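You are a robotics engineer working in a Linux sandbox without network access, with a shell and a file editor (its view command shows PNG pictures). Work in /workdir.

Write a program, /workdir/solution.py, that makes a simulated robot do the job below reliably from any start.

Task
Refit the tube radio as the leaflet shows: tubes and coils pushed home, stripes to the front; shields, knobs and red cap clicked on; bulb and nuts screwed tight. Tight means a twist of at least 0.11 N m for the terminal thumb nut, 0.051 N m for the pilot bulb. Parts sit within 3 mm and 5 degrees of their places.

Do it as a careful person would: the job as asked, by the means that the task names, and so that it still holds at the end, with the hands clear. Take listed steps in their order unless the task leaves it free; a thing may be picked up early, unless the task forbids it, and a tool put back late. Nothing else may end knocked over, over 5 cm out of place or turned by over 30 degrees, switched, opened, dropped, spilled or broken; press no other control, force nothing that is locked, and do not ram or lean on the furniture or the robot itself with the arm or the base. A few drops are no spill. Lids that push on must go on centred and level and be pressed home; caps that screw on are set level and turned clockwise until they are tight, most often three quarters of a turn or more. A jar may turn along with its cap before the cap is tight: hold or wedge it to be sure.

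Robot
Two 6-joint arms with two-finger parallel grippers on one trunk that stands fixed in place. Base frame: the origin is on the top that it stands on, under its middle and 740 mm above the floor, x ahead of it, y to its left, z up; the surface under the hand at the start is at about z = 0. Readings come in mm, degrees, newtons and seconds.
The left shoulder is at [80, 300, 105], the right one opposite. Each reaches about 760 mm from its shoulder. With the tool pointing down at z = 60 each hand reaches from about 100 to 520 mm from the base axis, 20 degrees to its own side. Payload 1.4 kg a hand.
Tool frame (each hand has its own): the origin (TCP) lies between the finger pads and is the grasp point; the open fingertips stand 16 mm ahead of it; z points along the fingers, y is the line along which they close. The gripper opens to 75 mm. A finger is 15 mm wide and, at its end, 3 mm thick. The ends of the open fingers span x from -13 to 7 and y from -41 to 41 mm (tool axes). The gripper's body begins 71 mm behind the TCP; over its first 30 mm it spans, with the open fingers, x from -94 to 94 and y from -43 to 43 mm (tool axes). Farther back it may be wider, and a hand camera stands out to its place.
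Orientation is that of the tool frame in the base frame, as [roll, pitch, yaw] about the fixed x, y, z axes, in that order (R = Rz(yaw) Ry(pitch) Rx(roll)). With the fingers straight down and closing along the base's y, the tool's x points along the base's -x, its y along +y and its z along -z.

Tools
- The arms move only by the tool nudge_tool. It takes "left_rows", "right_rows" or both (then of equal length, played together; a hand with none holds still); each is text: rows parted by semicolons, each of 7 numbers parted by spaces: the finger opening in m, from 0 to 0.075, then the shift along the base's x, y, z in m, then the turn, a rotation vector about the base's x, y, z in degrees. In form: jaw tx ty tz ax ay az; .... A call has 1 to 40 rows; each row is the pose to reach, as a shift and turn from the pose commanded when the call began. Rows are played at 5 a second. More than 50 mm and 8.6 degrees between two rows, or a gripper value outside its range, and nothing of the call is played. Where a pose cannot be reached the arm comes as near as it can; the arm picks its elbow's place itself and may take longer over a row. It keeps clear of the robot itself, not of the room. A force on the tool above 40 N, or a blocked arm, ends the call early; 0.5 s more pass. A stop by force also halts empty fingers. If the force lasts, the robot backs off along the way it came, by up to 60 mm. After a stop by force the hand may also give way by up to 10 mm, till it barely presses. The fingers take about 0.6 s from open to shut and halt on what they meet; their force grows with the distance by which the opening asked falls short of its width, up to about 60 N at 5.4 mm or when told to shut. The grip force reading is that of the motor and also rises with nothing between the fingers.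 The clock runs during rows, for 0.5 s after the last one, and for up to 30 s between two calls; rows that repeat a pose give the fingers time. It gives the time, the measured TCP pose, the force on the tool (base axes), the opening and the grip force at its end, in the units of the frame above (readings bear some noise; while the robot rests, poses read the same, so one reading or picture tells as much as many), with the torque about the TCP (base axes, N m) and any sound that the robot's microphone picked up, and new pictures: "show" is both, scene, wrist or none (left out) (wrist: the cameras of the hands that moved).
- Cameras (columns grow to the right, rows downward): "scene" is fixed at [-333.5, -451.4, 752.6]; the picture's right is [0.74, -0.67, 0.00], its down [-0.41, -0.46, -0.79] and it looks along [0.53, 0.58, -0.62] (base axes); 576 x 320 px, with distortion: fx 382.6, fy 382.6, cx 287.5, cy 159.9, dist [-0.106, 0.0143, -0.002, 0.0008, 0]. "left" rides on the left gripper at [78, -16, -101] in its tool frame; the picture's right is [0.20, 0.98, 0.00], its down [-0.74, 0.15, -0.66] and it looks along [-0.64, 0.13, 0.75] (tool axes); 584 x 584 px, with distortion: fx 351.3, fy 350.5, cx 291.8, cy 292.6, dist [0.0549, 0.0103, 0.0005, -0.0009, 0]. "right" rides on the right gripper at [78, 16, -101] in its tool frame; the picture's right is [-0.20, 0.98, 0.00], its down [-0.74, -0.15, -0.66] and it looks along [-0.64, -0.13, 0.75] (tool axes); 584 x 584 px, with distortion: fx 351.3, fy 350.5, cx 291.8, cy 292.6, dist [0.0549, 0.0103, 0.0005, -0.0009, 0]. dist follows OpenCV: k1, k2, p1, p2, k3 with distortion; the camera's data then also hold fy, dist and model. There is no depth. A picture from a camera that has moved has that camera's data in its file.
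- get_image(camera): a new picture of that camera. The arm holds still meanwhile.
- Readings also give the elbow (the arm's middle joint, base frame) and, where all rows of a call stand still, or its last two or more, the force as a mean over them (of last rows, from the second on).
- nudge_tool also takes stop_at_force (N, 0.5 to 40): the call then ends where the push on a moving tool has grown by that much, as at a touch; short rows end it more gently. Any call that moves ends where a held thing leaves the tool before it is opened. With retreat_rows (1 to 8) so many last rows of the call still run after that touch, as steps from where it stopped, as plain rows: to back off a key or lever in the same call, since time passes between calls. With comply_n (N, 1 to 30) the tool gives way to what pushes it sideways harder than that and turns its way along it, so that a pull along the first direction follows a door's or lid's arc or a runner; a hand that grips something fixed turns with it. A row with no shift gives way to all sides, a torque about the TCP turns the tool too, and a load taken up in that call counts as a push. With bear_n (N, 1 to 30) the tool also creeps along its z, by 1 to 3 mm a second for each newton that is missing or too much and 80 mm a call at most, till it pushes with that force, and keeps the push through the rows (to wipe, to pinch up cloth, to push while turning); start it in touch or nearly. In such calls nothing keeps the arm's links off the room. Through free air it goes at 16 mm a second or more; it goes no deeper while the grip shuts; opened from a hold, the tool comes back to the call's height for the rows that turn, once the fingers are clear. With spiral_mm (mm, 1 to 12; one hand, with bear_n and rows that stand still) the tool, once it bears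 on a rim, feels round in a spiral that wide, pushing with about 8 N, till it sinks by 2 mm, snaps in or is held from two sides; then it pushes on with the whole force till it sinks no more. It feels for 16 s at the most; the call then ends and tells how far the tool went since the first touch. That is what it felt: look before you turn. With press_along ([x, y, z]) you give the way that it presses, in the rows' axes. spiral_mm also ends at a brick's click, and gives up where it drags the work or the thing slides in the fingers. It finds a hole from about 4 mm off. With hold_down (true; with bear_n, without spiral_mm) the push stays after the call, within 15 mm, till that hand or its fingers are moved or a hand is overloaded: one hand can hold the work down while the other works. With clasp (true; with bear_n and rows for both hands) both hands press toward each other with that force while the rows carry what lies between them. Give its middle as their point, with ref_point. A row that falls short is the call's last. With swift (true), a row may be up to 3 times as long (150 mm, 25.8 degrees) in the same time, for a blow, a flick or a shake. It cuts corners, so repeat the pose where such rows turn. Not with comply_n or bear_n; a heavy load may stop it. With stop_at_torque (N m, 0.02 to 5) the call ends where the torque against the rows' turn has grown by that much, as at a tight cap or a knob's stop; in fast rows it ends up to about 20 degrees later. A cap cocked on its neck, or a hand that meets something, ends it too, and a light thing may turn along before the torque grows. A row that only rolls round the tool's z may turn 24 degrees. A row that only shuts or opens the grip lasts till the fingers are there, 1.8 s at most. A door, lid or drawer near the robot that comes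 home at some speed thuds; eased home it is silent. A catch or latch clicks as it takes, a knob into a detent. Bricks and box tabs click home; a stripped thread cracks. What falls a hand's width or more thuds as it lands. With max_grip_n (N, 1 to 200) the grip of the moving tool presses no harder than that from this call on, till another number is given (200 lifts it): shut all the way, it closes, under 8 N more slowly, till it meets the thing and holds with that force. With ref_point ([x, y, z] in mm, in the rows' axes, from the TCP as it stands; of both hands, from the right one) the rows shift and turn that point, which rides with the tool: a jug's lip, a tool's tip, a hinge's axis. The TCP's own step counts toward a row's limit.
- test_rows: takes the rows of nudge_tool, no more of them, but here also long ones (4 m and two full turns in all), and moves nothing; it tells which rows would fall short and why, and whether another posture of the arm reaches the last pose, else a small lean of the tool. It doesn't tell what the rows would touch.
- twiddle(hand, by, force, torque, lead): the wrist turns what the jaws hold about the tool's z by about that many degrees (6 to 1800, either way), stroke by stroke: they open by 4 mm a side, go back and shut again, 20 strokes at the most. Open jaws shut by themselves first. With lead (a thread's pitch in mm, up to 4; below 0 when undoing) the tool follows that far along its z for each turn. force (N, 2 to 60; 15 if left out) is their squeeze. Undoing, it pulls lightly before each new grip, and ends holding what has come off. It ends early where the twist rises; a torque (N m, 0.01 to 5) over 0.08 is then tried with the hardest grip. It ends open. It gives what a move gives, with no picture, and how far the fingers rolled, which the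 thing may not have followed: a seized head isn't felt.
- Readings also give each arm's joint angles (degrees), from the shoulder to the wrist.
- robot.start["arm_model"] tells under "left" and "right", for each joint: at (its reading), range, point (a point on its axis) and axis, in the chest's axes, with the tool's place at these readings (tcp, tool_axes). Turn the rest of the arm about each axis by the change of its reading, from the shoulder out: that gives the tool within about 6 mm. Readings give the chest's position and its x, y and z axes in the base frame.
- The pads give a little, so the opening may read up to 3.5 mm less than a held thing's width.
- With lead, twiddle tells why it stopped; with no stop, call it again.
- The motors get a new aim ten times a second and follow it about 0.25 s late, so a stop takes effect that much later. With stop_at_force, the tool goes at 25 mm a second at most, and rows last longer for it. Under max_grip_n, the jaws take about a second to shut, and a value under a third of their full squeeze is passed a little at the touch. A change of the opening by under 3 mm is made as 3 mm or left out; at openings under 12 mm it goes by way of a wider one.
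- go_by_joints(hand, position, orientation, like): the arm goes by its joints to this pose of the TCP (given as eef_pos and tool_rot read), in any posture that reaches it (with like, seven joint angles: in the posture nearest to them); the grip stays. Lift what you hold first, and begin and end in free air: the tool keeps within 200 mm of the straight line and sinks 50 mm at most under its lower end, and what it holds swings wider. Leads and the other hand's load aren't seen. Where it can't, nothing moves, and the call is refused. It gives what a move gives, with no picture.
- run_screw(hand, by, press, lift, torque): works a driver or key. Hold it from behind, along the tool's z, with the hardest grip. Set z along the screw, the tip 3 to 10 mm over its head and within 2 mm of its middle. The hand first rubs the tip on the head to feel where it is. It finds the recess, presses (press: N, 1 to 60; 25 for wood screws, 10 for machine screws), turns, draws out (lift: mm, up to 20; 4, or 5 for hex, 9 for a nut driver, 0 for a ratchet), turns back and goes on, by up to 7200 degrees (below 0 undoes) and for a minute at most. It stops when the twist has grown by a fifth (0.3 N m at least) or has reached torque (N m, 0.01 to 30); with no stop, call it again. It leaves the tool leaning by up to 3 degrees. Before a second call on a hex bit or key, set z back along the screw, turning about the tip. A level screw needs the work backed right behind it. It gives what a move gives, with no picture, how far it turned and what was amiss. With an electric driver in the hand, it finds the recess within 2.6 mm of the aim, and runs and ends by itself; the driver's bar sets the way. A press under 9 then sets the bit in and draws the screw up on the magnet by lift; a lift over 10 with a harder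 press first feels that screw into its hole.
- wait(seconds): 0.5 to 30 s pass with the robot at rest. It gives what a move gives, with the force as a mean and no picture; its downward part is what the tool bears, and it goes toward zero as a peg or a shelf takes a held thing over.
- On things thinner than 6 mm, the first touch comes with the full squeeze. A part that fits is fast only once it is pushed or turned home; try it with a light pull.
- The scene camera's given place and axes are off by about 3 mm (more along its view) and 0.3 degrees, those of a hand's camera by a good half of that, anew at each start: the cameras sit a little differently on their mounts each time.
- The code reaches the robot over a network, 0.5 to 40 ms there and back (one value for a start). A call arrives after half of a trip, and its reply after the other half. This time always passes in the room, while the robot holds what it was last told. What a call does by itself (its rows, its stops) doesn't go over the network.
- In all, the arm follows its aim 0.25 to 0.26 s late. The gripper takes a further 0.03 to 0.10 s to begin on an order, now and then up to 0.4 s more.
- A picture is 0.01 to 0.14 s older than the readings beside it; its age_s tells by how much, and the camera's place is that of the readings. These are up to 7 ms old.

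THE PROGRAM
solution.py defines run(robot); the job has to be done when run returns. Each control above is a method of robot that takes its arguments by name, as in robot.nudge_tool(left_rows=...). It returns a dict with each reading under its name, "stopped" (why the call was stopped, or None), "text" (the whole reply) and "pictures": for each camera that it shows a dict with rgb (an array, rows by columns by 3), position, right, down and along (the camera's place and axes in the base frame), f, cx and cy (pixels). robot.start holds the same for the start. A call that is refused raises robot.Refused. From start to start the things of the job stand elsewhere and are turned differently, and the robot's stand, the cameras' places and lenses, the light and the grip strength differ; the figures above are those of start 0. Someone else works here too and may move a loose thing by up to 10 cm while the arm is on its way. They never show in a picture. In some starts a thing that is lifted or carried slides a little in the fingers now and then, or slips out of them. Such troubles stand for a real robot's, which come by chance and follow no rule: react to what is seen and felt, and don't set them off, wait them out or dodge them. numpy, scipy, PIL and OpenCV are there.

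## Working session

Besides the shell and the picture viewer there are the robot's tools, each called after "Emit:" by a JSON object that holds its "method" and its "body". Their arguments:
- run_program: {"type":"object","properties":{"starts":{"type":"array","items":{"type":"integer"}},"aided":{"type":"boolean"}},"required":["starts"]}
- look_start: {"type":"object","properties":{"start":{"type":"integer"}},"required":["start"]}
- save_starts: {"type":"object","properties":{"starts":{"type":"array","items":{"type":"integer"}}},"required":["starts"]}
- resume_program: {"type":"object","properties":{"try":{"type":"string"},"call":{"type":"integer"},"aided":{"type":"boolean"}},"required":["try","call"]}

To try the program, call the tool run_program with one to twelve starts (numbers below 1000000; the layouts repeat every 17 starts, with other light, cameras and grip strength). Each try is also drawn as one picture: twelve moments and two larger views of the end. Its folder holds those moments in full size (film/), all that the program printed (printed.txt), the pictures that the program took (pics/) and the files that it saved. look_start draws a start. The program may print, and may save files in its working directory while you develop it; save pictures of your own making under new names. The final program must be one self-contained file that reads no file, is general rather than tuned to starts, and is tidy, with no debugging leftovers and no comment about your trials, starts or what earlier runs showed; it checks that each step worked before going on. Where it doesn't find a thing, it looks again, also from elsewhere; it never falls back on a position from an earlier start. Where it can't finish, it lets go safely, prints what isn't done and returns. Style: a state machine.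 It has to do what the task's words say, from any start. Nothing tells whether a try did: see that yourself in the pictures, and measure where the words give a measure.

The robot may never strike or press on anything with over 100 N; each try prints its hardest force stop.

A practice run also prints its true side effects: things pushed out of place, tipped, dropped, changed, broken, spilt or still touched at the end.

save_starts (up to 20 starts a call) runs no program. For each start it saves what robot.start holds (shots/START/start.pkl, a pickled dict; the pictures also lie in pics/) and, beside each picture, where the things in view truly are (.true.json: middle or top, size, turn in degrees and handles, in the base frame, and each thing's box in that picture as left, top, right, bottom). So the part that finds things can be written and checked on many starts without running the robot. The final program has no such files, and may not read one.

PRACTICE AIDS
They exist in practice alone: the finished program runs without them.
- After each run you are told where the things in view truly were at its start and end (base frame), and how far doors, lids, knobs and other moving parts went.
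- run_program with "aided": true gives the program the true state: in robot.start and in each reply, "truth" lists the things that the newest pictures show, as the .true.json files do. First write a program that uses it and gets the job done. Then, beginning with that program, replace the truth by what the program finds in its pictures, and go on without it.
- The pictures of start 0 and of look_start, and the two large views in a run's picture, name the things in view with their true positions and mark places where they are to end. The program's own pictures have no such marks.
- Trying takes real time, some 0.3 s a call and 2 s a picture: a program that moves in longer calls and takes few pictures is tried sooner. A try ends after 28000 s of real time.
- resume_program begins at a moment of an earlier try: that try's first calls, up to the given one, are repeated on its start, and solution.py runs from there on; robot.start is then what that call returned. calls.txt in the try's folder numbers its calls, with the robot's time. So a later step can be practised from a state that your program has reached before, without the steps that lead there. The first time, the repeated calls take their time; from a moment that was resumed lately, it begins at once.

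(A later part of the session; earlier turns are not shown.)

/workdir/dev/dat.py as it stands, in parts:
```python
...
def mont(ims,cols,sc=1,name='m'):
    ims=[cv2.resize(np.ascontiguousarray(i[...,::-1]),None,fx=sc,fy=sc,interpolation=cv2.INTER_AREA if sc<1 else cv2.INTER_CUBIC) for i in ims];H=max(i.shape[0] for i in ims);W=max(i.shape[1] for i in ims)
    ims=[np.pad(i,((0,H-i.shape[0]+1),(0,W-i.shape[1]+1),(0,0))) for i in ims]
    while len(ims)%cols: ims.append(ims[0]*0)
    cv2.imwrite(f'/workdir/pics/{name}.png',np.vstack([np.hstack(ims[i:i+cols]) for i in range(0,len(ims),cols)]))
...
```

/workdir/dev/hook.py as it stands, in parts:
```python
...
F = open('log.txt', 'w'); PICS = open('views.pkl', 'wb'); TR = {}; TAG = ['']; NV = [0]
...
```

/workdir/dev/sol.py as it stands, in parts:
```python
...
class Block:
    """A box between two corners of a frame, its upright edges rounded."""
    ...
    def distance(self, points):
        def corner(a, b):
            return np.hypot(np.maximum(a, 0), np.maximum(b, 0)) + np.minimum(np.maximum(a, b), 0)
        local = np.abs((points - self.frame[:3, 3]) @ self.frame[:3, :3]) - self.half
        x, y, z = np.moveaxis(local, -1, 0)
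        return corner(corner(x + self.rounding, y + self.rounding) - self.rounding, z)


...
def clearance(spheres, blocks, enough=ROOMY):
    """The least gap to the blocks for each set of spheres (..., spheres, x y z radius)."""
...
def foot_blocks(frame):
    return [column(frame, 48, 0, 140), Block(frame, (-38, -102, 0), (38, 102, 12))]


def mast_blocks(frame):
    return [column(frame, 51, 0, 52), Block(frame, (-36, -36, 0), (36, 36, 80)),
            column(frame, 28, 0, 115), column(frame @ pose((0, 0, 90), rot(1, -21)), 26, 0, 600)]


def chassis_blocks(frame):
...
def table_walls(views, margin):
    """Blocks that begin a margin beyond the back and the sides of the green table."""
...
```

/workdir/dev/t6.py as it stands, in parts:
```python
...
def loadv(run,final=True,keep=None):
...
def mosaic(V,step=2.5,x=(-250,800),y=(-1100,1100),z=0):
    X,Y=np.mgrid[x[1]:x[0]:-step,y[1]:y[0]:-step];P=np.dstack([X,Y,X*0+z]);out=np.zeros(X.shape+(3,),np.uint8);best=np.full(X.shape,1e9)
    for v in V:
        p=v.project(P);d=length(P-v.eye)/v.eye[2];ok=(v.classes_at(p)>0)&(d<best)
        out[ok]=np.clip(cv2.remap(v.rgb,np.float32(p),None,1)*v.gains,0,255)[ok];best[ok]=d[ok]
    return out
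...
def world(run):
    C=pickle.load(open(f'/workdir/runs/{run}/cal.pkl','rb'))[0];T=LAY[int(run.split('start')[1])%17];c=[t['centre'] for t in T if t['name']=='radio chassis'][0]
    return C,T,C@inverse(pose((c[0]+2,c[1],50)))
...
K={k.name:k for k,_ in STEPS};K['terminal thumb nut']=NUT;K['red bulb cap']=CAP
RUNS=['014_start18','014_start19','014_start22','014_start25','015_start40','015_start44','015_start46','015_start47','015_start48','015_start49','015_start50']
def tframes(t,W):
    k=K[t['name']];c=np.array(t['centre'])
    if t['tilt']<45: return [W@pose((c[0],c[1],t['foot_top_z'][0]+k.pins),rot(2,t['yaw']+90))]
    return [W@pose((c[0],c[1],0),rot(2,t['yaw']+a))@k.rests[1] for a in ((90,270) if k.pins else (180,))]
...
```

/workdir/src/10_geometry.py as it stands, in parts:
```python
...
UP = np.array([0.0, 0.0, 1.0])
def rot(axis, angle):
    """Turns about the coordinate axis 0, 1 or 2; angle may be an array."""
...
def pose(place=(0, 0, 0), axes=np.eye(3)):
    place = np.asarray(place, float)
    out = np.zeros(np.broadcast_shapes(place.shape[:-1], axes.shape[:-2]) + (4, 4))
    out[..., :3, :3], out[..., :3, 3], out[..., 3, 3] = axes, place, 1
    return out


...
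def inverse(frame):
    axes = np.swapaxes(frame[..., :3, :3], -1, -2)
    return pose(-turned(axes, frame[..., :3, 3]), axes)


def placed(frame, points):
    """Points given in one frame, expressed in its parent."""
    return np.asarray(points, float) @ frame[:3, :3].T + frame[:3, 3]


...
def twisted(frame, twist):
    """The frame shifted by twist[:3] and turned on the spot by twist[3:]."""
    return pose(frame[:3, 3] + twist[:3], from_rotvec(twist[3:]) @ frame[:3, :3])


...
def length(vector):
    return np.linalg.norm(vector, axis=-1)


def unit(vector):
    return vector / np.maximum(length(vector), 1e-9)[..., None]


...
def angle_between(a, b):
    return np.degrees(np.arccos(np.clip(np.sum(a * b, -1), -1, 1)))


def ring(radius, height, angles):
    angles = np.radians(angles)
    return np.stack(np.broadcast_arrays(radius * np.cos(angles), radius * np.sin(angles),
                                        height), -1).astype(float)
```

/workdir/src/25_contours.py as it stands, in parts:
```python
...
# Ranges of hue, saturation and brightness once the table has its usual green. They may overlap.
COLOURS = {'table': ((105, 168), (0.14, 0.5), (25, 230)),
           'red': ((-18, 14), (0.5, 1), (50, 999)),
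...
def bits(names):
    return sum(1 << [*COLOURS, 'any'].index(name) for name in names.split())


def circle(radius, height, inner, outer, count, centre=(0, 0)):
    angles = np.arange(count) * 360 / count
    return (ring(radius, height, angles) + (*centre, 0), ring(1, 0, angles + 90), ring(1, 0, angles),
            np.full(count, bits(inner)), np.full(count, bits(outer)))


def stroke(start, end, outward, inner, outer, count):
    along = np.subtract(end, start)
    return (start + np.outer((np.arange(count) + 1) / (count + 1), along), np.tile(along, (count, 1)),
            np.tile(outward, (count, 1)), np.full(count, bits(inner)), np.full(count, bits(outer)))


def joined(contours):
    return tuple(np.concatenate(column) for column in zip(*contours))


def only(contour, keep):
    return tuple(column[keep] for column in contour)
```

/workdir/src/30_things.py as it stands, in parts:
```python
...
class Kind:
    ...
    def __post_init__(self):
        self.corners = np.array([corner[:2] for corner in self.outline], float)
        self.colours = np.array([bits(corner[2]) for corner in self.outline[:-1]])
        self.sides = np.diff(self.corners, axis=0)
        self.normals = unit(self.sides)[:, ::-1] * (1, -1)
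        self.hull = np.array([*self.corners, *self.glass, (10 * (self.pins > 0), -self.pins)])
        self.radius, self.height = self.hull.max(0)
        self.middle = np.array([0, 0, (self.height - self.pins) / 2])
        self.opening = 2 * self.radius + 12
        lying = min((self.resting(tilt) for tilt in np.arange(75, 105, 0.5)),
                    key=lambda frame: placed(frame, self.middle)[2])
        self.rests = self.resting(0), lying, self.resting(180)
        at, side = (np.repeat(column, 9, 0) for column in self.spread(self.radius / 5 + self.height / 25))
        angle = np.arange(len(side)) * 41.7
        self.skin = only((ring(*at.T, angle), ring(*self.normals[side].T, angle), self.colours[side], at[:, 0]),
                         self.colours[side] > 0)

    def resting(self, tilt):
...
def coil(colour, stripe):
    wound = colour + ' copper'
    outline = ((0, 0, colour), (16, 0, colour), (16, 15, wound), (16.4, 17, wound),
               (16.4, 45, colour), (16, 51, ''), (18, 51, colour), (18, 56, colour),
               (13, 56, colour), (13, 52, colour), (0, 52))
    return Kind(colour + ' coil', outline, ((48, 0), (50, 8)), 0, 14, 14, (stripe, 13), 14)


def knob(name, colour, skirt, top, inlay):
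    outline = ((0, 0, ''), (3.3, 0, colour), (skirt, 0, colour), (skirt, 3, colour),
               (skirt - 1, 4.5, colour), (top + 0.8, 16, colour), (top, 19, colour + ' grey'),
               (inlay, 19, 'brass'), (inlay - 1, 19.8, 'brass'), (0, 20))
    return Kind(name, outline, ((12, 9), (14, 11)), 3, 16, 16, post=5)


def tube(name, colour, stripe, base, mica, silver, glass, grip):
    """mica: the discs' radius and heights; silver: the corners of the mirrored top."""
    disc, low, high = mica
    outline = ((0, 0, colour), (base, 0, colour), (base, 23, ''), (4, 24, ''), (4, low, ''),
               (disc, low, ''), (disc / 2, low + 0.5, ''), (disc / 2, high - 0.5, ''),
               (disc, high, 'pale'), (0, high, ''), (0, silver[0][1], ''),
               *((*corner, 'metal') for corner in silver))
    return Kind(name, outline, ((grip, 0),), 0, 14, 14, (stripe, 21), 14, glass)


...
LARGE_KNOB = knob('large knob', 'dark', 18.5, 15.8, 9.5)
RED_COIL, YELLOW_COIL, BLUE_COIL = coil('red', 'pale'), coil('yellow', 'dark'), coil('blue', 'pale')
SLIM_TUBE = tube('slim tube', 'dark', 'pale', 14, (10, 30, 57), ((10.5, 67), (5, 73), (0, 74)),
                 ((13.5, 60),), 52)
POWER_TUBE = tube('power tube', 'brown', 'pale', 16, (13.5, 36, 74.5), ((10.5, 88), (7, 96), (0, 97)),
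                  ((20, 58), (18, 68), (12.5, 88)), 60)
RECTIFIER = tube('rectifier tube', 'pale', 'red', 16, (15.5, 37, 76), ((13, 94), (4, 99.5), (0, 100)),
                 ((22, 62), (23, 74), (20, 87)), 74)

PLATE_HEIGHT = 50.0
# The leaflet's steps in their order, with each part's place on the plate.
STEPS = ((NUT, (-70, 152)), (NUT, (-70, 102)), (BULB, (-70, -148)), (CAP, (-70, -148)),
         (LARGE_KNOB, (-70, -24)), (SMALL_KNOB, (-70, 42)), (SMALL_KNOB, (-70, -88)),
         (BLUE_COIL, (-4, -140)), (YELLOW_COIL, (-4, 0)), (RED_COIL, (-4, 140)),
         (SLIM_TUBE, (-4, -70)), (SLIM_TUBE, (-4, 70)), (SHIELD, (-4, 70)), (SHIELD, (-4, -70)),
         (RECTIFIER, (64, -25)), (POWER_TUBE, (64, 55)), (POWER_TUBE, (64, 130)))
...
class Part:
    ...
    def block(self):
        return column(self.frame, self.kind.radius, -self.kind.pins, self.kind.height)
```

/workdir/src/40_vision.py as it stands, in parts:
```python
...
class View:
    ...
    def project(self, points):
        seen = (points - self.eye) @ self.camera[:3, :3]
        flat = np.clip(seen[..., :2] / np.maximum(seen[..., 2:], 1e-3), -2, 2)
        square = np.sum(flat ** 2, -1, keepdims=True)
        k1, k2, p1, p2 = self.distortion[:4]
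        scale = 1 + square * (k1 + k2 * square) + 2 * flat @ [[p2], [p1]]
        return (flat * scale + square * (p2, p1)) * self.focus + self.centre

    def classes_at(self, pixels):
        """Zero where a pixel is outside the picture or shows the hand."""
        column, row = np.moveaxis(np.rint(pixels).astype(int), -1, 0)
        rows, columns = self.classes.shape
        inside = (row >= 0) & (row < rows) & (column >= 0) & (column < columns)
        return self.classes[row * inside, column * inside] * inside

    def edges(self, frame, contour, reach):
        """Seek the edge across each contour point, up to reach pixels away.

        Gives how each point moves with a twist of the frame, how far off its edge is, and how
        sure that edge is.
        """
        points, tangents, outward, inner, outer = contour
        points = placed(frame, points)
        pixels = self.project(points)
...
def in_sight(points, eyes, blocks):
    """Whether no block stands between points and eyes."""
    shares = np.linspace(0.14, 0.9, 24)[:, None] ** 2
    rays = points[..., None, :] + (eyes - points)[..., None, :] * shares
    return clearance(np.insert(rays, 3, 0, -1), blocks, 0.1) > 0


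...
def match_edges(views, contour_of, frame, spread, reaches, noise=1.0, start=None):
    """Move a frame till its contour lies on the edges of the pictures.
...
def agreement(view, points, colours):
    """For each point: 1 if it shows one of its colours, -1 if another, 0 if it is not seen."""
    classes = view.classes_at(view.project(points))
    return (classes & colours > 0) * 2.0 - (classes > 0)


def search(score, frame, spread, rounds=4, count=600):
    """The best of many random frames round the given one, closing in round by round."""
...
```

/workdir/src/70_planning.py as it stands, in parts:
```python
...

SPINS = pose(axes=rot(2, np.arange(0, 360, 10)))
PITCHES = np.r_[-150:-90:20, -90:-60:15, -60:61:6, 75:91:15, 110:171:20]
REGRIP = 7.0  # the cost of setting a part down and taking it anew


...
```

```bash
cd /workdir; python3 - <<'E'
s=open('src/25_contours.py').read()
a=s.index("COLOURS = ");b=s.index("\n\n@lru")
s=s[:a]+"""COLOURS = {'table': ((118, 160), (0.17, 0.4), (42, 230)),
           'wood': ((31, 48), (0.33, 0.55), (68, 999)),
           'red': ((-18, 16), (0.42, 1), (50, 999)),
           'yellow': ((35, 62), (0.56, 1), (60, 999)),
           'blue': ((200, 290), (0.2, 1), (35, 999)),
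           'brown': ((-15, 35), (0.2, 0.8), (20, 130)),
           'brass': ((38, 90), (0.52, 1), (35, 999)),
           'copper': ((-60, 29), (0.2, 1), (45, 999)),
           'dark': ((-60, 300), (0, 1), (0, 66)),
           'grey': ((-60, 300), (0, 0.165), (45, 999)),
           'pale': ((-60, 118), (0, 0.3), (80, 999)),
           'white': ((-60, 300), (0, 0.2), (140, 999))}
"""+s[b:]
open('src/25_contours.py','w').write(s)
s=open('src/30_things.py').read()
s=s.replace("'metal'","'grey'").replace("(disc, high, 'pale')","(disc, high, 'grey')").replace("colour + ' grey'","colour + ' wood grey'")
s=s.replace("'rectifier tube', 'pale'","'rectifier tube', LIGHT").replace("'dark', 'pale', 14","'dark', LIGHT, 14").replace("'brown', 'pale', 16","'brown', LIGHT, 16").replace("coil('red', 'pale')","coil('red', LIGHT)").replace("coil('blue', 'pale')","coil('blue', LIGHT)").replace("\nNUT = ","\nLIGHT = 'pale grey'\nNUT = ")
s=s.replace("""        self.skin = only((ring(*at.T, angle), ring(*self.normals[side].T, angle), self.colours[side], at[:, 0]),
                         self.colours[side] > 0)
""","""        colours = self.colours[side]
        weights = at[:, 0] / np.sqrt((colours[:, None] == colours) @ at[:, 0])
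        self.skin = only((ring(*at.T, angle), ring(*self.normals[side].T, angle), colours, weights), colours > 0)
""")
s=s.replace("\nPLATE_HEIGHT","MAST_FOOT = Kind('foot of the mast', ((0, 0, ''), (50, 0, 'grey dark'), (50, 50, 'grey dark'), (0, 50)))\n\nPLATE_HEIGHT")
open('src/30_things.py','w').write(s)
E
cat > src/44_finding.py <<'E'
# ------------------------------------------------------------------ finding things in pictures

def on_table(shift, turn, height=0.0, tilt=0.0):
    """The spread of a thing that rests on something level."""
    spread = np.diag([shift, shift, height, tilt, tilt, turn])
    return spread[:, spread.any(0)]


def spotted(frames, points):
    """The same points in each of many frames."""
    return points @ np.swapaxes(frames[:, :3, :3], 1, 2) + frames[:, None, :3, 3]


def find_leaflet(views, chassis):
    """The block taken by the sheet that leans back behind the chassis."""
    def sheet(y, up):
        return np.stack(np.broadcast_arrays(0.45 * up, y, 0.89 * up), -1).reshape(-1, 3)

    along, up, ends = np.linspace(-195, 195, 9), np.arange(15, 150, 40), np.array([[-1], [1]])
    paper = np.r_[sheet(along, 10), sheet(ends * 200, up)]
    table = np.r_[sheet(along, 0) - (10, 0, 0), sheet(ends * 222, up)]
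    colours = np.repeat([bits(LIGHT), bits('table')], [len(paper), len(table)])
    behind = placed(chassis, sheet(1.5 * along, 0) + (200, 0, -PLATE_HEIGHT))
    blocks = chassis_blocks(chassis)
    views = sorted(views, key=lambda view: -view.sees(behind, blocks).sum() / length(view.eye - behind[4]))[:10]

    def score(frames):
        points = spotted(frames, np.r_[paper, table])
        return np.tanh(sum(agreement(view, points, colours) for view in views) / 3).mean(1)

    def contour(frame, view):
        edges = joined([stroke(*sheet(ends * 210, 0), -UP, LIGHT, 'table', 60)]
                       + [stroke(*sheet(y, np.array([0, 280])), (0, y, 0), LIGHT, 'any', 30) for y in (-210, 210)])
        return only(edges, in_sight(placed(frame, edges[0]), view.eye, blocks))

    frame = search(score, chassis @ pose((200, 0, -PLATE_HEIGHT)), on_table(1, 1) * (30, 80, 6), 6, 1500)
    if score(frame[None])[0] < 0.35:
        return []
    frame = match_edges(views, contour, frame, on_table(8, 2), (10, 6, 4), 4).frame
    return [Block(frame @ pose(axes=rot(1, 26)), (-2, -213, 0), (150, 213, 300))]


def colour_share(views, points, colours):
    """The share of the pictures in which each point has one of its colours; NaN if none shows it."""
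    votes, seen = np.zeros((2, *points.shape[:-1]))
    for view in views:
        weight = np.maximum(1 - length(points - view.eye) / 700, 0) ** 2
        classes = view.classes_at(view.project(points))
        votes += weight * (classes & colours > 0)
        seen += weight * (classes > 0)
    return votes / np.where(seen > 0.03, seen, np.nan)


def table_grid(walls, step):
    back, left, right = (wall.frame[i, 3] + sign * wall.half[i]
                         for wall, i, sign in zip(walls, (0, 1, 1), (-1, -1, 1)))
    return np.dstack(np.meshgrid(np.arange(-20, back - 45, step), np.arange(right + 45, left - 45, step),
                                 0.0, indexing='ij'))


def boxes_round(mask, grid, least, height):
    """A block over each patch of a mask that covers at least so many square mm."""
    labels, count = ndimage.label(mask)
    step, blocks = grid[1, 0, 0] - grid[0, 0, 0], []
    for patch in (grid[labels == label + 1] for label in range(count)):
        if len(patch) * step ** 2 >= least:
            middle, size, turn = cv2.minAreaRect(np.float32(patch[:, :2]))
            half = (np.array(size) + step) / 2
            blocks.append(Block(pose((*middle, 0), rot(2, turn)), (*-half, 0), (*half, height)))
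    return blocks


def find_holders(views, walls):
    grid = table_grid(walls, 4)
    wood = colour_share(views, grid + HOLDER_HEIGHT * UP, bits('wood')) > 0.4
    wood = ndimage.binary_closing(ndimage.binary_opening(wood), iterations=4)
    wood &= colour_share(views, grid + HOLDER_HEIGHT * UP, bits('table')) < 0.25
    return boxes_round(ndimage.binary_opening(ndimage.binary_fill_holes(wood), np.ones((2, 2))),
                       grid, 4000, HOLDER_HEIGHT)


def find_clutter(views, walls, blocks):
    """Tall blocks over all else that covers a good piece of the table."""
    grid = table_grid(walls, 8)
    covered = colour_share(views, grid, bits('table')) < 0.02
    covered[covered] = clearance(np.insert(grid[covered], 3, 0, 1)[:, None], blocks) > 20
    covered[covered] = np.any([view.sees(grid[covered], blocks) for view in views], 0)
    return boxes_round(ndimage.binary_opening(covered, np.ones((4, 4))), grid, 1500, 185)


def best_views(views, point, size, blocks, count=4):
    """Near pictures that show a point and its surroundings, from differing directions."""
    around = point + np.r_[ring(size, 0, np.arange(0, 360, 90)), [(0, 0, 0), (0, 0, size)]]
    views = [view for view in views if length(view.eye - point) < 560 and view.classes_at(view.project(point))]
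    worth = np.array([view.sees(around, blocks).mean() ** 3 * 300 / length(view.eye - point) for view in views])
    rays, chosen = unit(np.reshape([view.eye for view in views], (-1, 3)) - point), []
    while len(chosen) < count and worth.max(initial=0) > 0.15:
        best = np.argmax(worth)
        chosen.append(views[best])
        worth *= np.minimum(angle_between(rays, rays[best]) / 35, 1)
    return chosen


def likeness(kind, frames, views):
    """From 0 to 1: how well the colours in and round each frame suit a part of this kind."""
    points, normals, colours, weights = kind.skin
    points, normals = spotted(frames, points), normals @ np.swapaxes(frames[:, :3, :3], 1, 2)
    sums = np.zeros((4, len(frames)))
    for view in views:
        facing = np.sum(normals * unit(view.eye - points), -1)
        inside, outside = (view.classes_at(view.project(points + reach * normals))
                           for reach in (0, 2.5 + kind.radius / 6))
        face = weights * np.maximum(facing - 0.15, 0) * (inside > 0)
        rim = weights * np.maximum(0.4 - np.abs(facing), 0) * (outside > 0)
        apart = 0.5 * (outside & colours == 0) + 0.5 * (outside & bits('table wood') > 0)
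        sums += [terms.sum(1) for terms in (face * (inside & colours > 0), face, rim * apart, rim)]
    sums[1::2] += weights.sum() * np.array([[0.01], [0.002]])
    return sums[0] / sums[1] * (0.2 + 0.8 * sums[2] / sums[3])


def contour_of(kind):
    return lambda frame, view: kind.contour(placed(inverse(frame), view.eye))


def match_part(kind, frame, views, spread, reaches=(8, 5, 3, 2)):
    """Fit a part by its edges; the spread's turns are about its middle."""
    def contour(centred, view):
        points, *rest = kind.contour(placed(inverse(centred), view.eye) + kind.middle)
        return points - kind.middle, *rest
    match = match_edges(views, contour, frame @ pose(kind.middle), spread, reaches)
    match.frame = match.frame @ pose(-kind.middle)
    return match


def closer_fit(kind, frame, views, shift, turn):
    """The best frame near the given one for a part at rest, and how sure it is, from 0 to 1."""
    back = pose(-kind.middle)
    frame = search(lambda frames: likeness(kind, frames @ back, views), frame @ pose(kind.middle),
                   on_table(shift, turn * (abs(frame[2, 2]) < 0.7)), 3, 40) @ back
    frame = match_part(kind, frame, views, on_table(3, 5 * (abs(frame[2, 2]) < 0.7)), (6, 3)).frame
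    matches = [match_part(kind, frame, [view], on_table(1.5, 1, 1), (4, 2)) for view in views]
    edges = np.mean([match.share for match in matches])
    return frame, likeness(kind, frame[None], views)[0] * np.sqrt(edges)


def sightings(kinds, views, grid, decks, blocks):
    """Likely parts of these kinds, as (sureness, part), on the table or on top of the decks."""
    spots, ground = grid + 7 * UP, np.full(grid.shape[:2], bits('table'))
    for deck, colours in decks:
        over = deck.distance(grid + UP) < 0
        spots[over, 2] += deck.frame[2, 3] + deck.half[2]
        ground[over] |= bits(colours)
    covered = colour_share(views, spots, ground) < 0.55
    covered[covered] = clearance(np.insert(spots[covered], 3, 0, 1)[:, None], blocks) > 4
    depth = ndimage.distance_transform_edt(covered) * (grid[1, 0, 0] - grid[0, 0, 0])
    cells = np.argwhere(depth > 5)
    guesses = {kind: [] for kind in kinds}
    for tile in np.unique(cells // 12, axis=0):
        inside = cells[(cells // 12 == tile).all(1)]
        places, depths = spots[tuple(inside.T)], depth[tuple(inside.T)]
        seeing = best_views(views, places[np.argmax(depths)] + 8 * UP, 14, blocks)
        for kind in kinds if seeing else ():
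            tried = (inside % round(kind.radius / 7) == 0).all(1) & (depths > kind.radius / 3)
            upright, lying, inverted = kind.rests
            frames = (pose(places[tried] - 7 * UP)[:, None] @ [upright, inverted, *SPINS[::3] @ lying]).reshape(-1, 4, 4)
            frames = frames[colour_share(seeing, spotted(frames, kind.middle[None])[:, 0],
                                         np.bitwise_or.reduce(kind.colours)) > 0.3]
            if len(frames):
                scores = likeness(kind, frames, seeing)
                for rest in (frames[:, 2, 2] > 0.7, frames[:, 2, 2] < 0.7):
                    best = np.argmax(scores * rest)
                    guesses[kind].append((scores[best] * rest[best], frames[best], seeing))
    for kind, found in guesses.items():
        for score, frame, seeing in sorted(found, key=lambda guess: -guess[0])[:14]:
            if score > 0.25:
                seeing = best_views(views, placed(frame, kind.middle), kind.height / 2, blocks) or seeing
                frames = [frame]
                if abs(frame[2, 2]) < 0.7:
                    frames.append(twisted(frame @ pose(kind.middle), np.r_[np.zeros(5), 180]) @ pose(-kind.middle))
                for frame in frames:
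                    frame, sureness = closer_fit(kind, frame, seeing, kind.radius / 4, 10)
                    yield sureness, Part(kind, frame)
E
python3 - <<'E'
s=open('src/40_vision.py').read()
s=s.replace("    def edges(self","""    def sees(self, points, blocks):
        seen = self.classes_at(self.project(points)) > 0
        seen[seen] = in_sight(points[seen], self.eye, blocks)
        return seen

    def edges(self""")
open('src/40_vision.py','w').write(s)
s=open('src/70_planning.py').read()
s=s.replace("SPINS = pose(axes=rot(2, np.arange(0, 360, 10)))\n","")
open('src/70_planning.py','w').write(s)
open('src/10_geometry.py','a').write("\n\nSPINS = pose(axes=rot(2, np.arange(0, 360, 10)))\n")
s=open('src/30_things.py').read()
open('src/30_things.py','w').write(s.replace("PLATE_HEIGHT = 50.0","PLATE_HEIGHT, HOLDER_HEIGHT = 50.0, 20.0"))
E
python3 dev/build.py; cd dev; cat > t9.py <<'E'
from t6 import *
def box(im,b,col,st=3.5):
    P=placed(b.frame,np.array([[1,1,-1],[1,-1,-1],[-1,-1,-1],[-1,1,-1]])*b.half);cv2.polylines(im,[np.int32(np.c_[(Y0-P[:,1])/st,(800-P[:,0])/st]*16)],True,col,1,cv2.LINE_AA,4)
ims=[]
for run in [RUNS[int(i)] for i in sys.argv[2:]]:
    C,T,W=world(run);V=loadv(run);t=[time.time()];walls=table_walls(V[:6],25);L=find_leaflet(V,C);t.append(time.time());H=find_holders(V,walls);t.append(time.time())
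    B=chassis_blocks(C)+L+H+mast_blocks(W)+foot_blocks(W@pose((60,300,0)))+foot_blocks(W@pose((60,-300,0)))
    S=sorted(sightings(set(K.values()),V,table_grid(walls,4),[(h,'wood') for h in H],B),key=lambda x:-x[0]);t.append(time.time())
    want=[k for k,_ in STEPS];P=[];o=[]
    for s,p in S:
        if p.kind in want and all(min(q.block().distance(p.middle),p.block().distance(q.middle))>3 for q in P):
            want.remove(p.kind);P.append(p)
            Fs=[F for x in T if K.get(x['name']) is p.kind for F in tframes(x,W)]
            e=min([(length(placed(F,p.kind.middle)-p.middle)+angle_between(F[:3,2],p.frame[:3,2])/3) for F in Fs],default=-1)
            o.append(f'{p.kind.name[:3]}{p.kind.name.split()[1][0]} {s:.2f}'+(f' !!{e:.0f}' if e>6 else ''))
    Cl=find_clutter(V,walls,B+[p.block() for p in P]);t.append(time.time())
    print(run,np.diff(t),[h.half[:2]*2 for h in H],[k.name for k in want],'|'.join(o),flush=True)
    Y0=C[1,3]+740;m=mosaic(V,3.5,(-80,800),(Y0-1480,Y0))
    for b in B: box(m,b,(255,255,0))
    for b in Cl: box(m,b,(255,0,255))
    for p in P: cv2.circle(m,(int((Y0-p.middle[1])/3.5),int((800-p.middle[0])/3.5)),7,(0,255,255),1)
    ims.append(m)
mont(ims,3,name=sys.argv[1])
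E
export OMP_NUM_THREADS=1 OPENBLAS_NUM_THREADS=1; (python3 t9.py m 0 1 2 3 4 8 > /tmp/a 2>&1 &  python3 t9.py m2 5 6 7 9 10 > /tmp/b 2>&1; wait); cat /tmp/a /tmp/b
```

```text
014_start18 [0.3 0.5 9.8 0.1] [array([216.3, 133.5]), array([232.,  72.])] [] yelc 0.77|redc 0.73|pilb 0.68|lark 0.66|thun 0.66|slit 0.61 !!459|smak 0.57|tubs 0.56 !!699|redc 0.55 !!74|slit 0.55 !!415|bluc 0.53 !!74|tubs 0.50 !!343|rect 0.47 !!928|smak 0.46|thun 0.46|powt 0.29 !!14|powt 0.25 !!817
014_start19 [ 0.3  0.5 10.   0.1] [array([136.7, 215.1]), array([228.,  72.])] [] thun 0.79|lark 0.74|redc 0.74|pilb 0.68|yelc 0.67|smak 0.60|smak 0.60|bluc 0.57 !!74|tubs 0.56|tubs 0.53|rect 0.53 !!61|redc 0.50 !!74|thun 0.48|slit 0.47 !!498|powt 0.46 !!435|slit 0.44 !!497|powt 0.37 !!512
014_start22 [ 0.3  0.5 10.2  0.1] [array([141.9, 218. ]), array([ 69.8, 234.2])] [] thun 0.74|redc 0.74|lark 0.71|pilb 0.71|smak 0.65|thun 0.64|smak 0.63|tubs 0.61 !!422|slit 0.59 !!377|yelc 0.58 !!74|tubs 0.56 !!444|bluc 0.55 !!74|rect 0.54 !!1002|powt 0.50 !!14|redc 0.49 !!14|slit 0.47 !!908|powt 0.38 !!866
014_start25 [0.3 0.5 9.1 0.1] [array([ 71. , 235.2]), array([214.8, 134.4])] [] thun 0.78|pilb 0.73|lark 0.72|redc 0.68|tubs 0.65 !!849|smak 0.64|tubs 0.64 !!447|yelc 0.56 !!74|smak 0.54|redc 0.52 !!74|bluc 0.52 !!74|thun 0.51|rect 0.48 !!65|slit 0.43 !!14|slit 0.42 !!895|powt 0.31 !!85|powt 0.30 !!14
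015_start40 [0.3 0.5 7.5 0.1] [array([144.3, 216.9]), array([232.,  68.])] [] thun 0.68|pilb 0.68|thun 0.66 !!61|smak 0.65|redc 0.62|lark 0.60|powt 0.53 !!863|yelc 0.51 !!74|rect 0.50 !!921|slit 0.50 !!405|slit 0.49 !!418|tubs 0.48 !!284|powt 0.45 !!803|smak 0.45|bluc 0.40 !!74|redc 0.40 !!74|tubs 0.34 !!909
015_start48 [0.2 0.4 9.3 0.1] [array([136.9, 214.4]), array([232.,  68.])] [] redc 0.72|lark 0.71|pilb 0.70|thun 0.62|slit 0.61 !!450|slit 0.61 !!489|redc 0.58 !!74|smak 0.56|yelc 0.56 !!74|tubs 0.55 !!304|smak 0.55|thun 0.54|tubs 0.52 !!303|bluc 0.50|rect 0.45 !!60|powt 0.39 !!897|powt 0.34 !!14
015_start44 [0.3 0.5 9.6 0.1] [array([140.5, 217. ]), array([228.,  72.])] [] redc 0.75|pilb 0.73|thun 0.71|lark 0.69|smak 0.53|bluc 0.53 !!74|tubs 0.49|thun 0.49|tubs 0.48|rect 0.48 !!15|yelc 0.47 !!74|smak 0.47|redc 0.47 !!74|slit 0.44 !!445|slit 0.42 !!1002|powt 0.35 !!14|powt 0.27 !!591
015_start46 [0.3 0.5 9.5 0.1] [array([137.2, 214.7]), array([232.,  72.])] [] pilb 0.74|redc 0.73|thun 0.67|smak 0.67|smak 0.67|slit 0.62 !!16|tubs 0.61 !!771|rect 0.59 !!1078|yelc 0.55 !!74|redc 0.50 !!74|bluc 0.50 !!74|tubs 0.49|thun 0.48|slit 0.48 !!86|powt 0.45 !!19|powt 0.42 !!310|lark 0.42 !!557
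015_start47 [0.3 0.5 9.5 0.1] [array([213.7, 132.6]), array([228.,  80.])] [] thun 0.77|redc 0.74|pilb 0.73|thun 0.72|lark 0.57|smak 0.55|yelc 0.55 !!74|slit 0.54 !!14|bluc 0.53 !!74|tubs 0.51|tubs 0.48 !!6|slit 0.47 !!14|smak 0.45 !!959|rect 0.44 !!919|powt 0.43 !!15|powt 0.42 !!71|redc 0.39 !!14
015_start49 [ 0.2  0.4 23.9  0.1] [array([141.5, 217.2]), array([232.,  68.])] [] redc 0.81|pilb 0.72|thun 0.72|lark 0.70|yelc 0.65 !!17|smak 0.65|thun 0.60|rect 0.57 !!64|bluc 0.56 !!74|tubs 0.56 !!726|tubs 0.56|slit 0.56 !!381|smak 0.52|redc 0.52 !!74|slit 0.51 !!373|powt 0.40 !!196|powt 0.40 !!14
015_start50 [ 0.3  0.5 11.2  0.1] [array([134.2, 219.6]), array([ 74.7, 234.2])] [] smak 0.73|pilb 0.70|thun 0.68|thun 0.67|redc 0.66|slit 0.66 !!334|yelc 0.63 !!74|tubs 0.56|rect 0.51 !!62|smak 0.50|bluc 0.50 !!74|redc 0.47 !!74|lark 0.46 !!513|tubs 0.46 !!63|slit 0.44 !!948|powt 0.35 !!15|powt 0.34 !!68
```

View /workdir/pics/m.png

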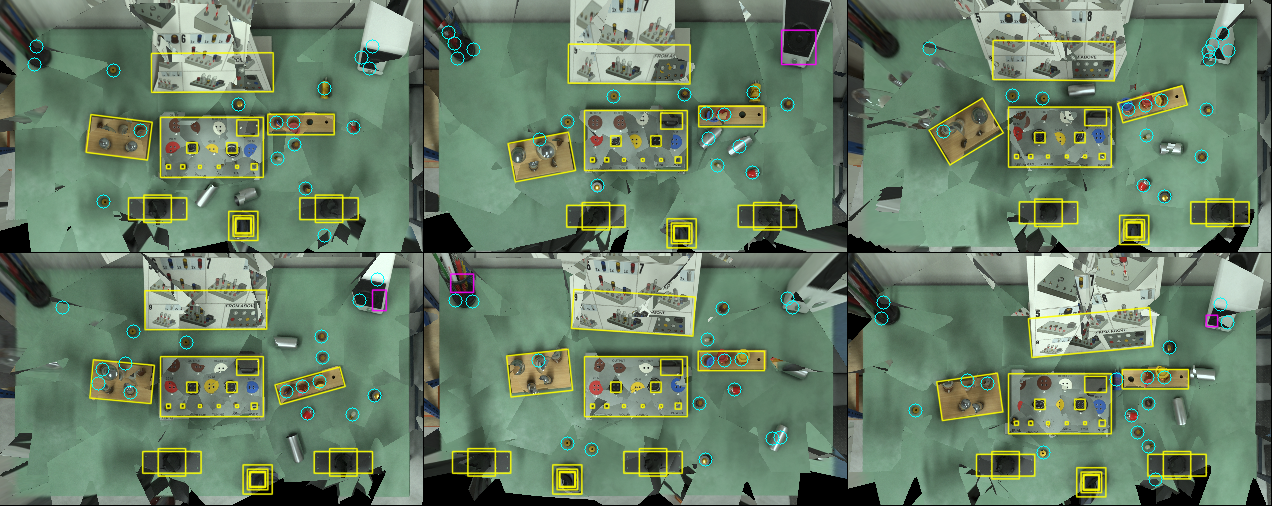

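```bash
cd /workdir && wc -l src/* dev/*.py && cat src/00_head* src/10_geometry* src/20_kinematics*
```

```text
    15 src/00_head.py
    87 src/10_geometry.py
   145 src/20_kinematics.py
    43 src/25_contours.py
   173 src/30_things.py
    86 src/35_room.py
   156 src/40_vision.py
    65 src/42_plate.py
   182 src/44_finding.py
   185 src/60_arm.py
    94 src/65_bench.py
   116 src/70_planning.py
    15 dev/aid.py
     7 dev/an1.py
     5 dev/an2.py
    78 dev/ba.py
    86 dev/ba2.py
     6 dev/build.py
    38 dev/cal.py
    21 dev/cal2.py
    18 dev/dat.py
    27 dev/ex1.py
    40 dev/ex10.py
     9 dev/ex11.py
    13 dev/ex12.py
    47 dev/ex2.py
    21 dev/ex3.py
    21 dev/ex4.py
    33 dev/ex5.py
    17 dev/ex6.py
    16 dev/ex7.py
    37 dev/ex8.py
    30 dev/ex9.py
    28 dev/exlib.py
    18 dev/fake.py
    14 dev/hook.py
    51 dev/kin.py
    28 dev/kin0.py
    20 dev/lay.py
    60 dev/mech.py
     7 dev/ml.py
    18 dev/mont.py
    17 dev/off1.py
    50 dev/p1.py
    17 dev/p2.py
    27 dev/rect.py
    22 dev/rect2.py
  1369 dev/sol.py
    28 dev/t1.py
    12 dev/t2.py
    18 dev/t3.py
    18 dev/t4.py
    48 dev/t5.py
    53 dev/t6.py
    20 dev/t7.py
    19 dev/t8.py
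    23 dev/t9.py
  3917 total
"""Refit the tube radio in the order of its leaflet.

Lengths are in mm, angles in degrees, forces in N; a pose is a 4 x 4 matrix. Each arm is first
calibrated on the print of the chassis. A state machine (class Job) then takes the parts one by
one: find, plan, pick, carry, fit and check, setting a part down for a new grip where needed.
"""
import itertools
from dataclasses import dataclass, field
from functools import lru_cache

import cv2
import numpy as np
from scipy import ndimage
from scipy.sparse.csgraph import dijkstra
from scipy.spatial.transform import Rotation
# ---------------------------------------------------------------------------------- geometry

UP = np.array([0.0, 0.0, 1.0])


def rot(axis, angle):
    """Turns about the coordinate axis 0, 1 or 2; angle may be an array."""
    angle = np.radians(angle)
    i, j = (axis + 1) % 3, (axis + 2) % 3
    out = np.zeros(np.shape(angle) + (3, 3))
    out[..., axis, axis] = 1
    out[..., i, i] = out[..., j, j] = np.cos(angle)
    out[..., j, i] = np.sin(angle)
    out[..., i, j] = -out[..., j, i]
    return out


def from_rotvec(vector):
    return Rotation.from_rotvec(np.array(vector, float), degrees=True).as_matrix()


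def to_rotvec(matrix):
    return Rotation.from_matrix(matrix).as_rotvec(degrees=True)


def pose(place=(0, 0, 0), axes=np.eye(3)):
    place = np.asarray(place, float)
    out = np.zeros(np.broadcast_shapes(place.shape[:-1], axes.shape[:-2]) + (4, 4))
    out[..., :3, :3], out[..., :3, 3], out[..., 3, 3] = axes, place, 1
    return out


def turned(axes, vector):
    return np.einsum('...ij,...j->...i', axes, vector)


def inverse(frame):
    axes = np.swapaxes(frame[..., :3, :3], -1, -2)
    return pose(-turned(axes, frame[..., :3, 3]), axes)


def placed(frame, points):
    """Points given in one frame, expressed in its parent."""
    return np.asarray(points, float) @ frame[:3, :3].T + frame[:3, 3]


def shifted(frame, shift):
    return pose(frame[..., :3, 3] + shift, frame[..., :3, :3])


def twisted(frame, twist):
    """The frame shifted by twist[:3] and turned on the spot by twist[3:]."""
    return pose(frame[:3, 3] + twist[:3], from_rotvec(twist[3:]) @ frame[:3, :3])


def twist_between(start, end):
    turn = to_rotvec(end[..., :3, :3] @ np.swapaxes(start[..., :3, :3], -1, -2))
    return np.concatenate([end[..., :3, 3] - start[..., :3, 3], turn], -1)


def length(vector):
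    return np.linalg.norm(vector, axis=-1)


def unit(vector):
    return vector / np.maximum(length(vector), 1e-9)[..., None]


def heading(vector):
    return np.degrees(np.arctan2(vector[..., 1], vector[..., 0]))


def wrapped(angle):
    return (angle + 180) % 360 - 180


def angle_between(a, b):
    return np.degrees(np.arccos(np.clip(np.sum(a * b, -1), -1, 1)))


def ring(radius, height, angles):
    angles = np.radians(angles)
    return np.stack(np.broadcast_arrays(radius * np.cos(angles), radius * np.sin(angles),
                                        height), -1).astype(float)


SPINS = pose(axes=rot(2, np.arange(0, 360, 10)))
# -------------------------------------------------------------------------------- kinematics

SHOULDER = {'left': np.array([60.0, 300.0, 105.0]), 'right': np.array([60.0, -300.0, 105.0])}
JOINT_AXES = (2, 1, 1, 1, 0, 2)
LINKS = np.array([[20, 0, 0], [0, 0, 264], [245, 0, 60], [0, 0, -74], [0, 0, 0],
                  [-44, 0, -166.3]])
LINK_MASSES = ((1, 1.47, (0, 0, 132)), (2, 0.98, (125, 0, 54)), (3, 0.47, (55, 0, -55)),
               (4, 0.4, (0, 0, -5)), (5, 0.7, (-15, 0, -75)))
JOINT_LOW = np.array([-145.0, -84, -84, -174, -84, -114])
JOINT_HIGH = np.array([145.0, 114, 81, -4.5, 84, 114])
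STIFFNESS = np.radians([80.0, 80, 80, 10, 10, 10])  # N m per degree
FINGERS_DOWN = np.diag([-1.0, 1.0, -1.0])


def chain(hand, joints):
    """The pose of the TCP, and each link's origin and axes, for joint angles (..., 6)."""
    axes, place, origins, frames = np.eye(3), SHOULDER[hand], [], []
    for i, axis in enumerate(JOINT_AXES):
        axes = axes @ rot(axis, joints[..., i])
        origins.append(np.broadcast_to(place, axes.shape[:-1]))
        frames.append(axes)
        place = place + axes @ LINKS[i]
    return pose(place, axes @ FINGERS_DOWN), origins, frames


def forward(hand, joints):
    return chain(hand, joints)[0]


def backward(hand, tool):
    """Joint angles for tool poses, elbow up; NaN where a pose is too far off."""
    axes = tool[..., :3, :3]
    wrist = tool[..., :3, 3] + axes @ LINKS[5] - SHOULDER[hand]
    swing = heading(wrist)
    rest = rot(2, -swing) @ axes @ FINGERS_DOWN
    lean = np.degrees(np.arcsin(np.clip(-rest[..., 1, 2], -1, 1)))
    pitch = np.arctan2(rest[..., 0, 2], rest[..., 2, 2])
    roll = np.degrees(np.arctan2(rest[..., 1, 0], rest[..., 1, 1]))
    out = length(wrist[..., :2]) + 74 * np.sin(pitch) - 20
    up = wrist[..., 2] + 74 * np.cos(pitch)
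    upper, fore, span = LINKS[1, 2], length(LINKS[2]), np.hypot(out, up)
    span = np.where((span > 30) & (span < upper + fore - 3), span, np.nan)
    at_shoulder = np.arccos((upper ** 2 + span ** 2 - fore ** 2) / (2 * upper * span))
    at_elbow = np.arccos((upper ** 2 + fore ** 2 - span ** 2) / (2 * upper * fore))
    shoulder = np.degrees(np.arctan2(out, up) - at_shoulder)
    elbow = 180 - np.degrees(at_elbow + np.arctan2(LINKS[2, 0], LINKS[2, 2]))
    return np.stack([swing, shoulder, elbow, np.degrees(pitch) - shoulder - elbow, lean, roll], -1)


def joint_room(joints):
    """Degrees left to the nearest joint limit; negative beyond one or out of reach."""
    return np.nan_to_num(np.minimum(joints - JOINT_LOW, JOINT_HIGH - joints).min(-1), nan=-99)


def joint_torques(hand, joints, force, point):
    """Torques (N m) about the joints from a force that acts at a point of the hand."""
    _, origins, frames = chain(hand, joints)
    return np.array([frames[i][:, axis] @ np.cross(point - origins[i], force) / 1000
                     for i, axis in enumerate(JOINT_AXES)])


def weight_torques(hand, joints):
    _, origins, frames = chain(hand, joints)
    out = np.zeros(np.shape(joints))
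    for link, mass, centre in LINK_MASSES:
        at = origins[link] + frames[link] @ centre
        for i in range(1, link + 1):
            lever, axis = at - origins[i], frames[i][..., JOINT_AXES[i]]
            out[..., i] += 0.00981 * mass * (axis[..., 1] * lever[..., 0]
                                             - axis[..., 0] * lever[..., 1])
    return out


class Calibration:
    """Where a hand and its camera truly are, given the joint readings.

    The values are: shift (3) and tilt (2) of the arm's foot, joint offsets (6), sag per
    N m of weight (4) and play (4) of the middle joints, and the camera's twist on its mount (6).
    """
    EXPECTED = np.r_[np.zeros(11), 0.03, 0.05, 0.35, 0.7, np.full(4, 0.06), np.zeros(6)]
    SPREAD = np.r_[25, 25, 8, 0.6, 1.2, 3, 1, 1, 3, 3, 3, 0.02, 0.04, 0.15, 0.25,
                   np.full(4, 0.08), 1.2, 1.2, 1.2, 0.12, 0.12, 0.12]
    NOISE = np.diag([0.3, 0.3, 0.2, 0.07, 0.07, 0.07]) ** 2

    def __init__(self, hand, given_mount):
        self.hand, self.given_mount = hand, given_mount
        self.values = self.EXPECTED.copy()
        self.covariance = np.diag(self.SPREAD ** 2)
        self.sightings = []

    def foot(self, values):
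        axes = from_rotvec([values[3], values[4], 0])
        return pose(values[:3] + SHOULDER[self.hand] - axes @ SHOULDER[self.hand], axes)

    def bend(self, joints, values):
        load = weight_torques(self.hand, joints)
        return (values[5:11] + np.r_[0, values[11:15], 0] * load
                + np.r_[0, values[15:19], 0] * np.tanh(load / 0.05))

    def tool(self, joints, values=None):
        values = self.values if values is None else values
        return self.foot(values) @ forward(self.hand, joints + self.bend(joints, values))

    def links(self, joints):
        """The true poses of the tool and of each link."""
        tool, origins, frames = chain(self.hand, joints + self.bend(joints, self.values))
        foot = self.foot(self.values)
        return foot @ tool, [foot @ pose(*link) for link in zip(origins, frames)]

    def mount(self, values=None):
        return twisted(self.given_mount, (self.values if values is None else values)[19:])

    def joints(self, tool):
        """The readings at which the hand truly has these poses."""
        true = backward(self.hand, inverse(self.foot(self.values)) @ tool)
        return true - self.bend(true - self.values[5:11], self.values)

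    def sensitivity(self, joints):
        """The camera's poses at these readings and their change with each value."""
        def camera(values):
            return self.tool(joints, values) @ self.mount(values)
        now = camera(self.values)
        steps = np.eye(len(self.values)) * 1e-3
        return now, np.stack([twist_between(now, camera(self.values + s)) for s in steps], -1) * 1e3

    def doubt(self, joints):
        """Covariance of the camera's pose at these readings."""
        change = self.sensitivity(joints)[1]
        return change @ self.covariance @ np.swapaxes(change, -1, -2) + self.NOISE

    def learn(self, joints, camera, covariance):
        """Take in one more measured camera pose."""
        whiten = np.linalg.inv(np.linalg.cholesky(covariance + self.NOISE))
        self.sightings.append((joints, camera, whiten))
        joints, cameras, whiten = (np.array(column) for column in zip(*self.sightings))
        for step in range(3):
            now, change = self.sensitivity(joints)
            miss, change = turned(whiten, twist_between(now, cameras)), whiten @ change
            robust = step > 0 or len(joints) > 6
            weight = 1 / (1 + robust * np.sum(miss ** 2, -1) / 30)
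            normal = np.einsum('n,nij,nik->jk', weight, change, change) + np.diag(self.SPREAD ** -2)
            pull = (np.einsum('n,nij,ni->j', weight, change, miss)
                    + (self.EXPECTED - self.values) / self.SPREAD ** 2)
            self.covariance = np.linalg.inv(normal)
            self.values = self.values + self.covariance @ pull
```

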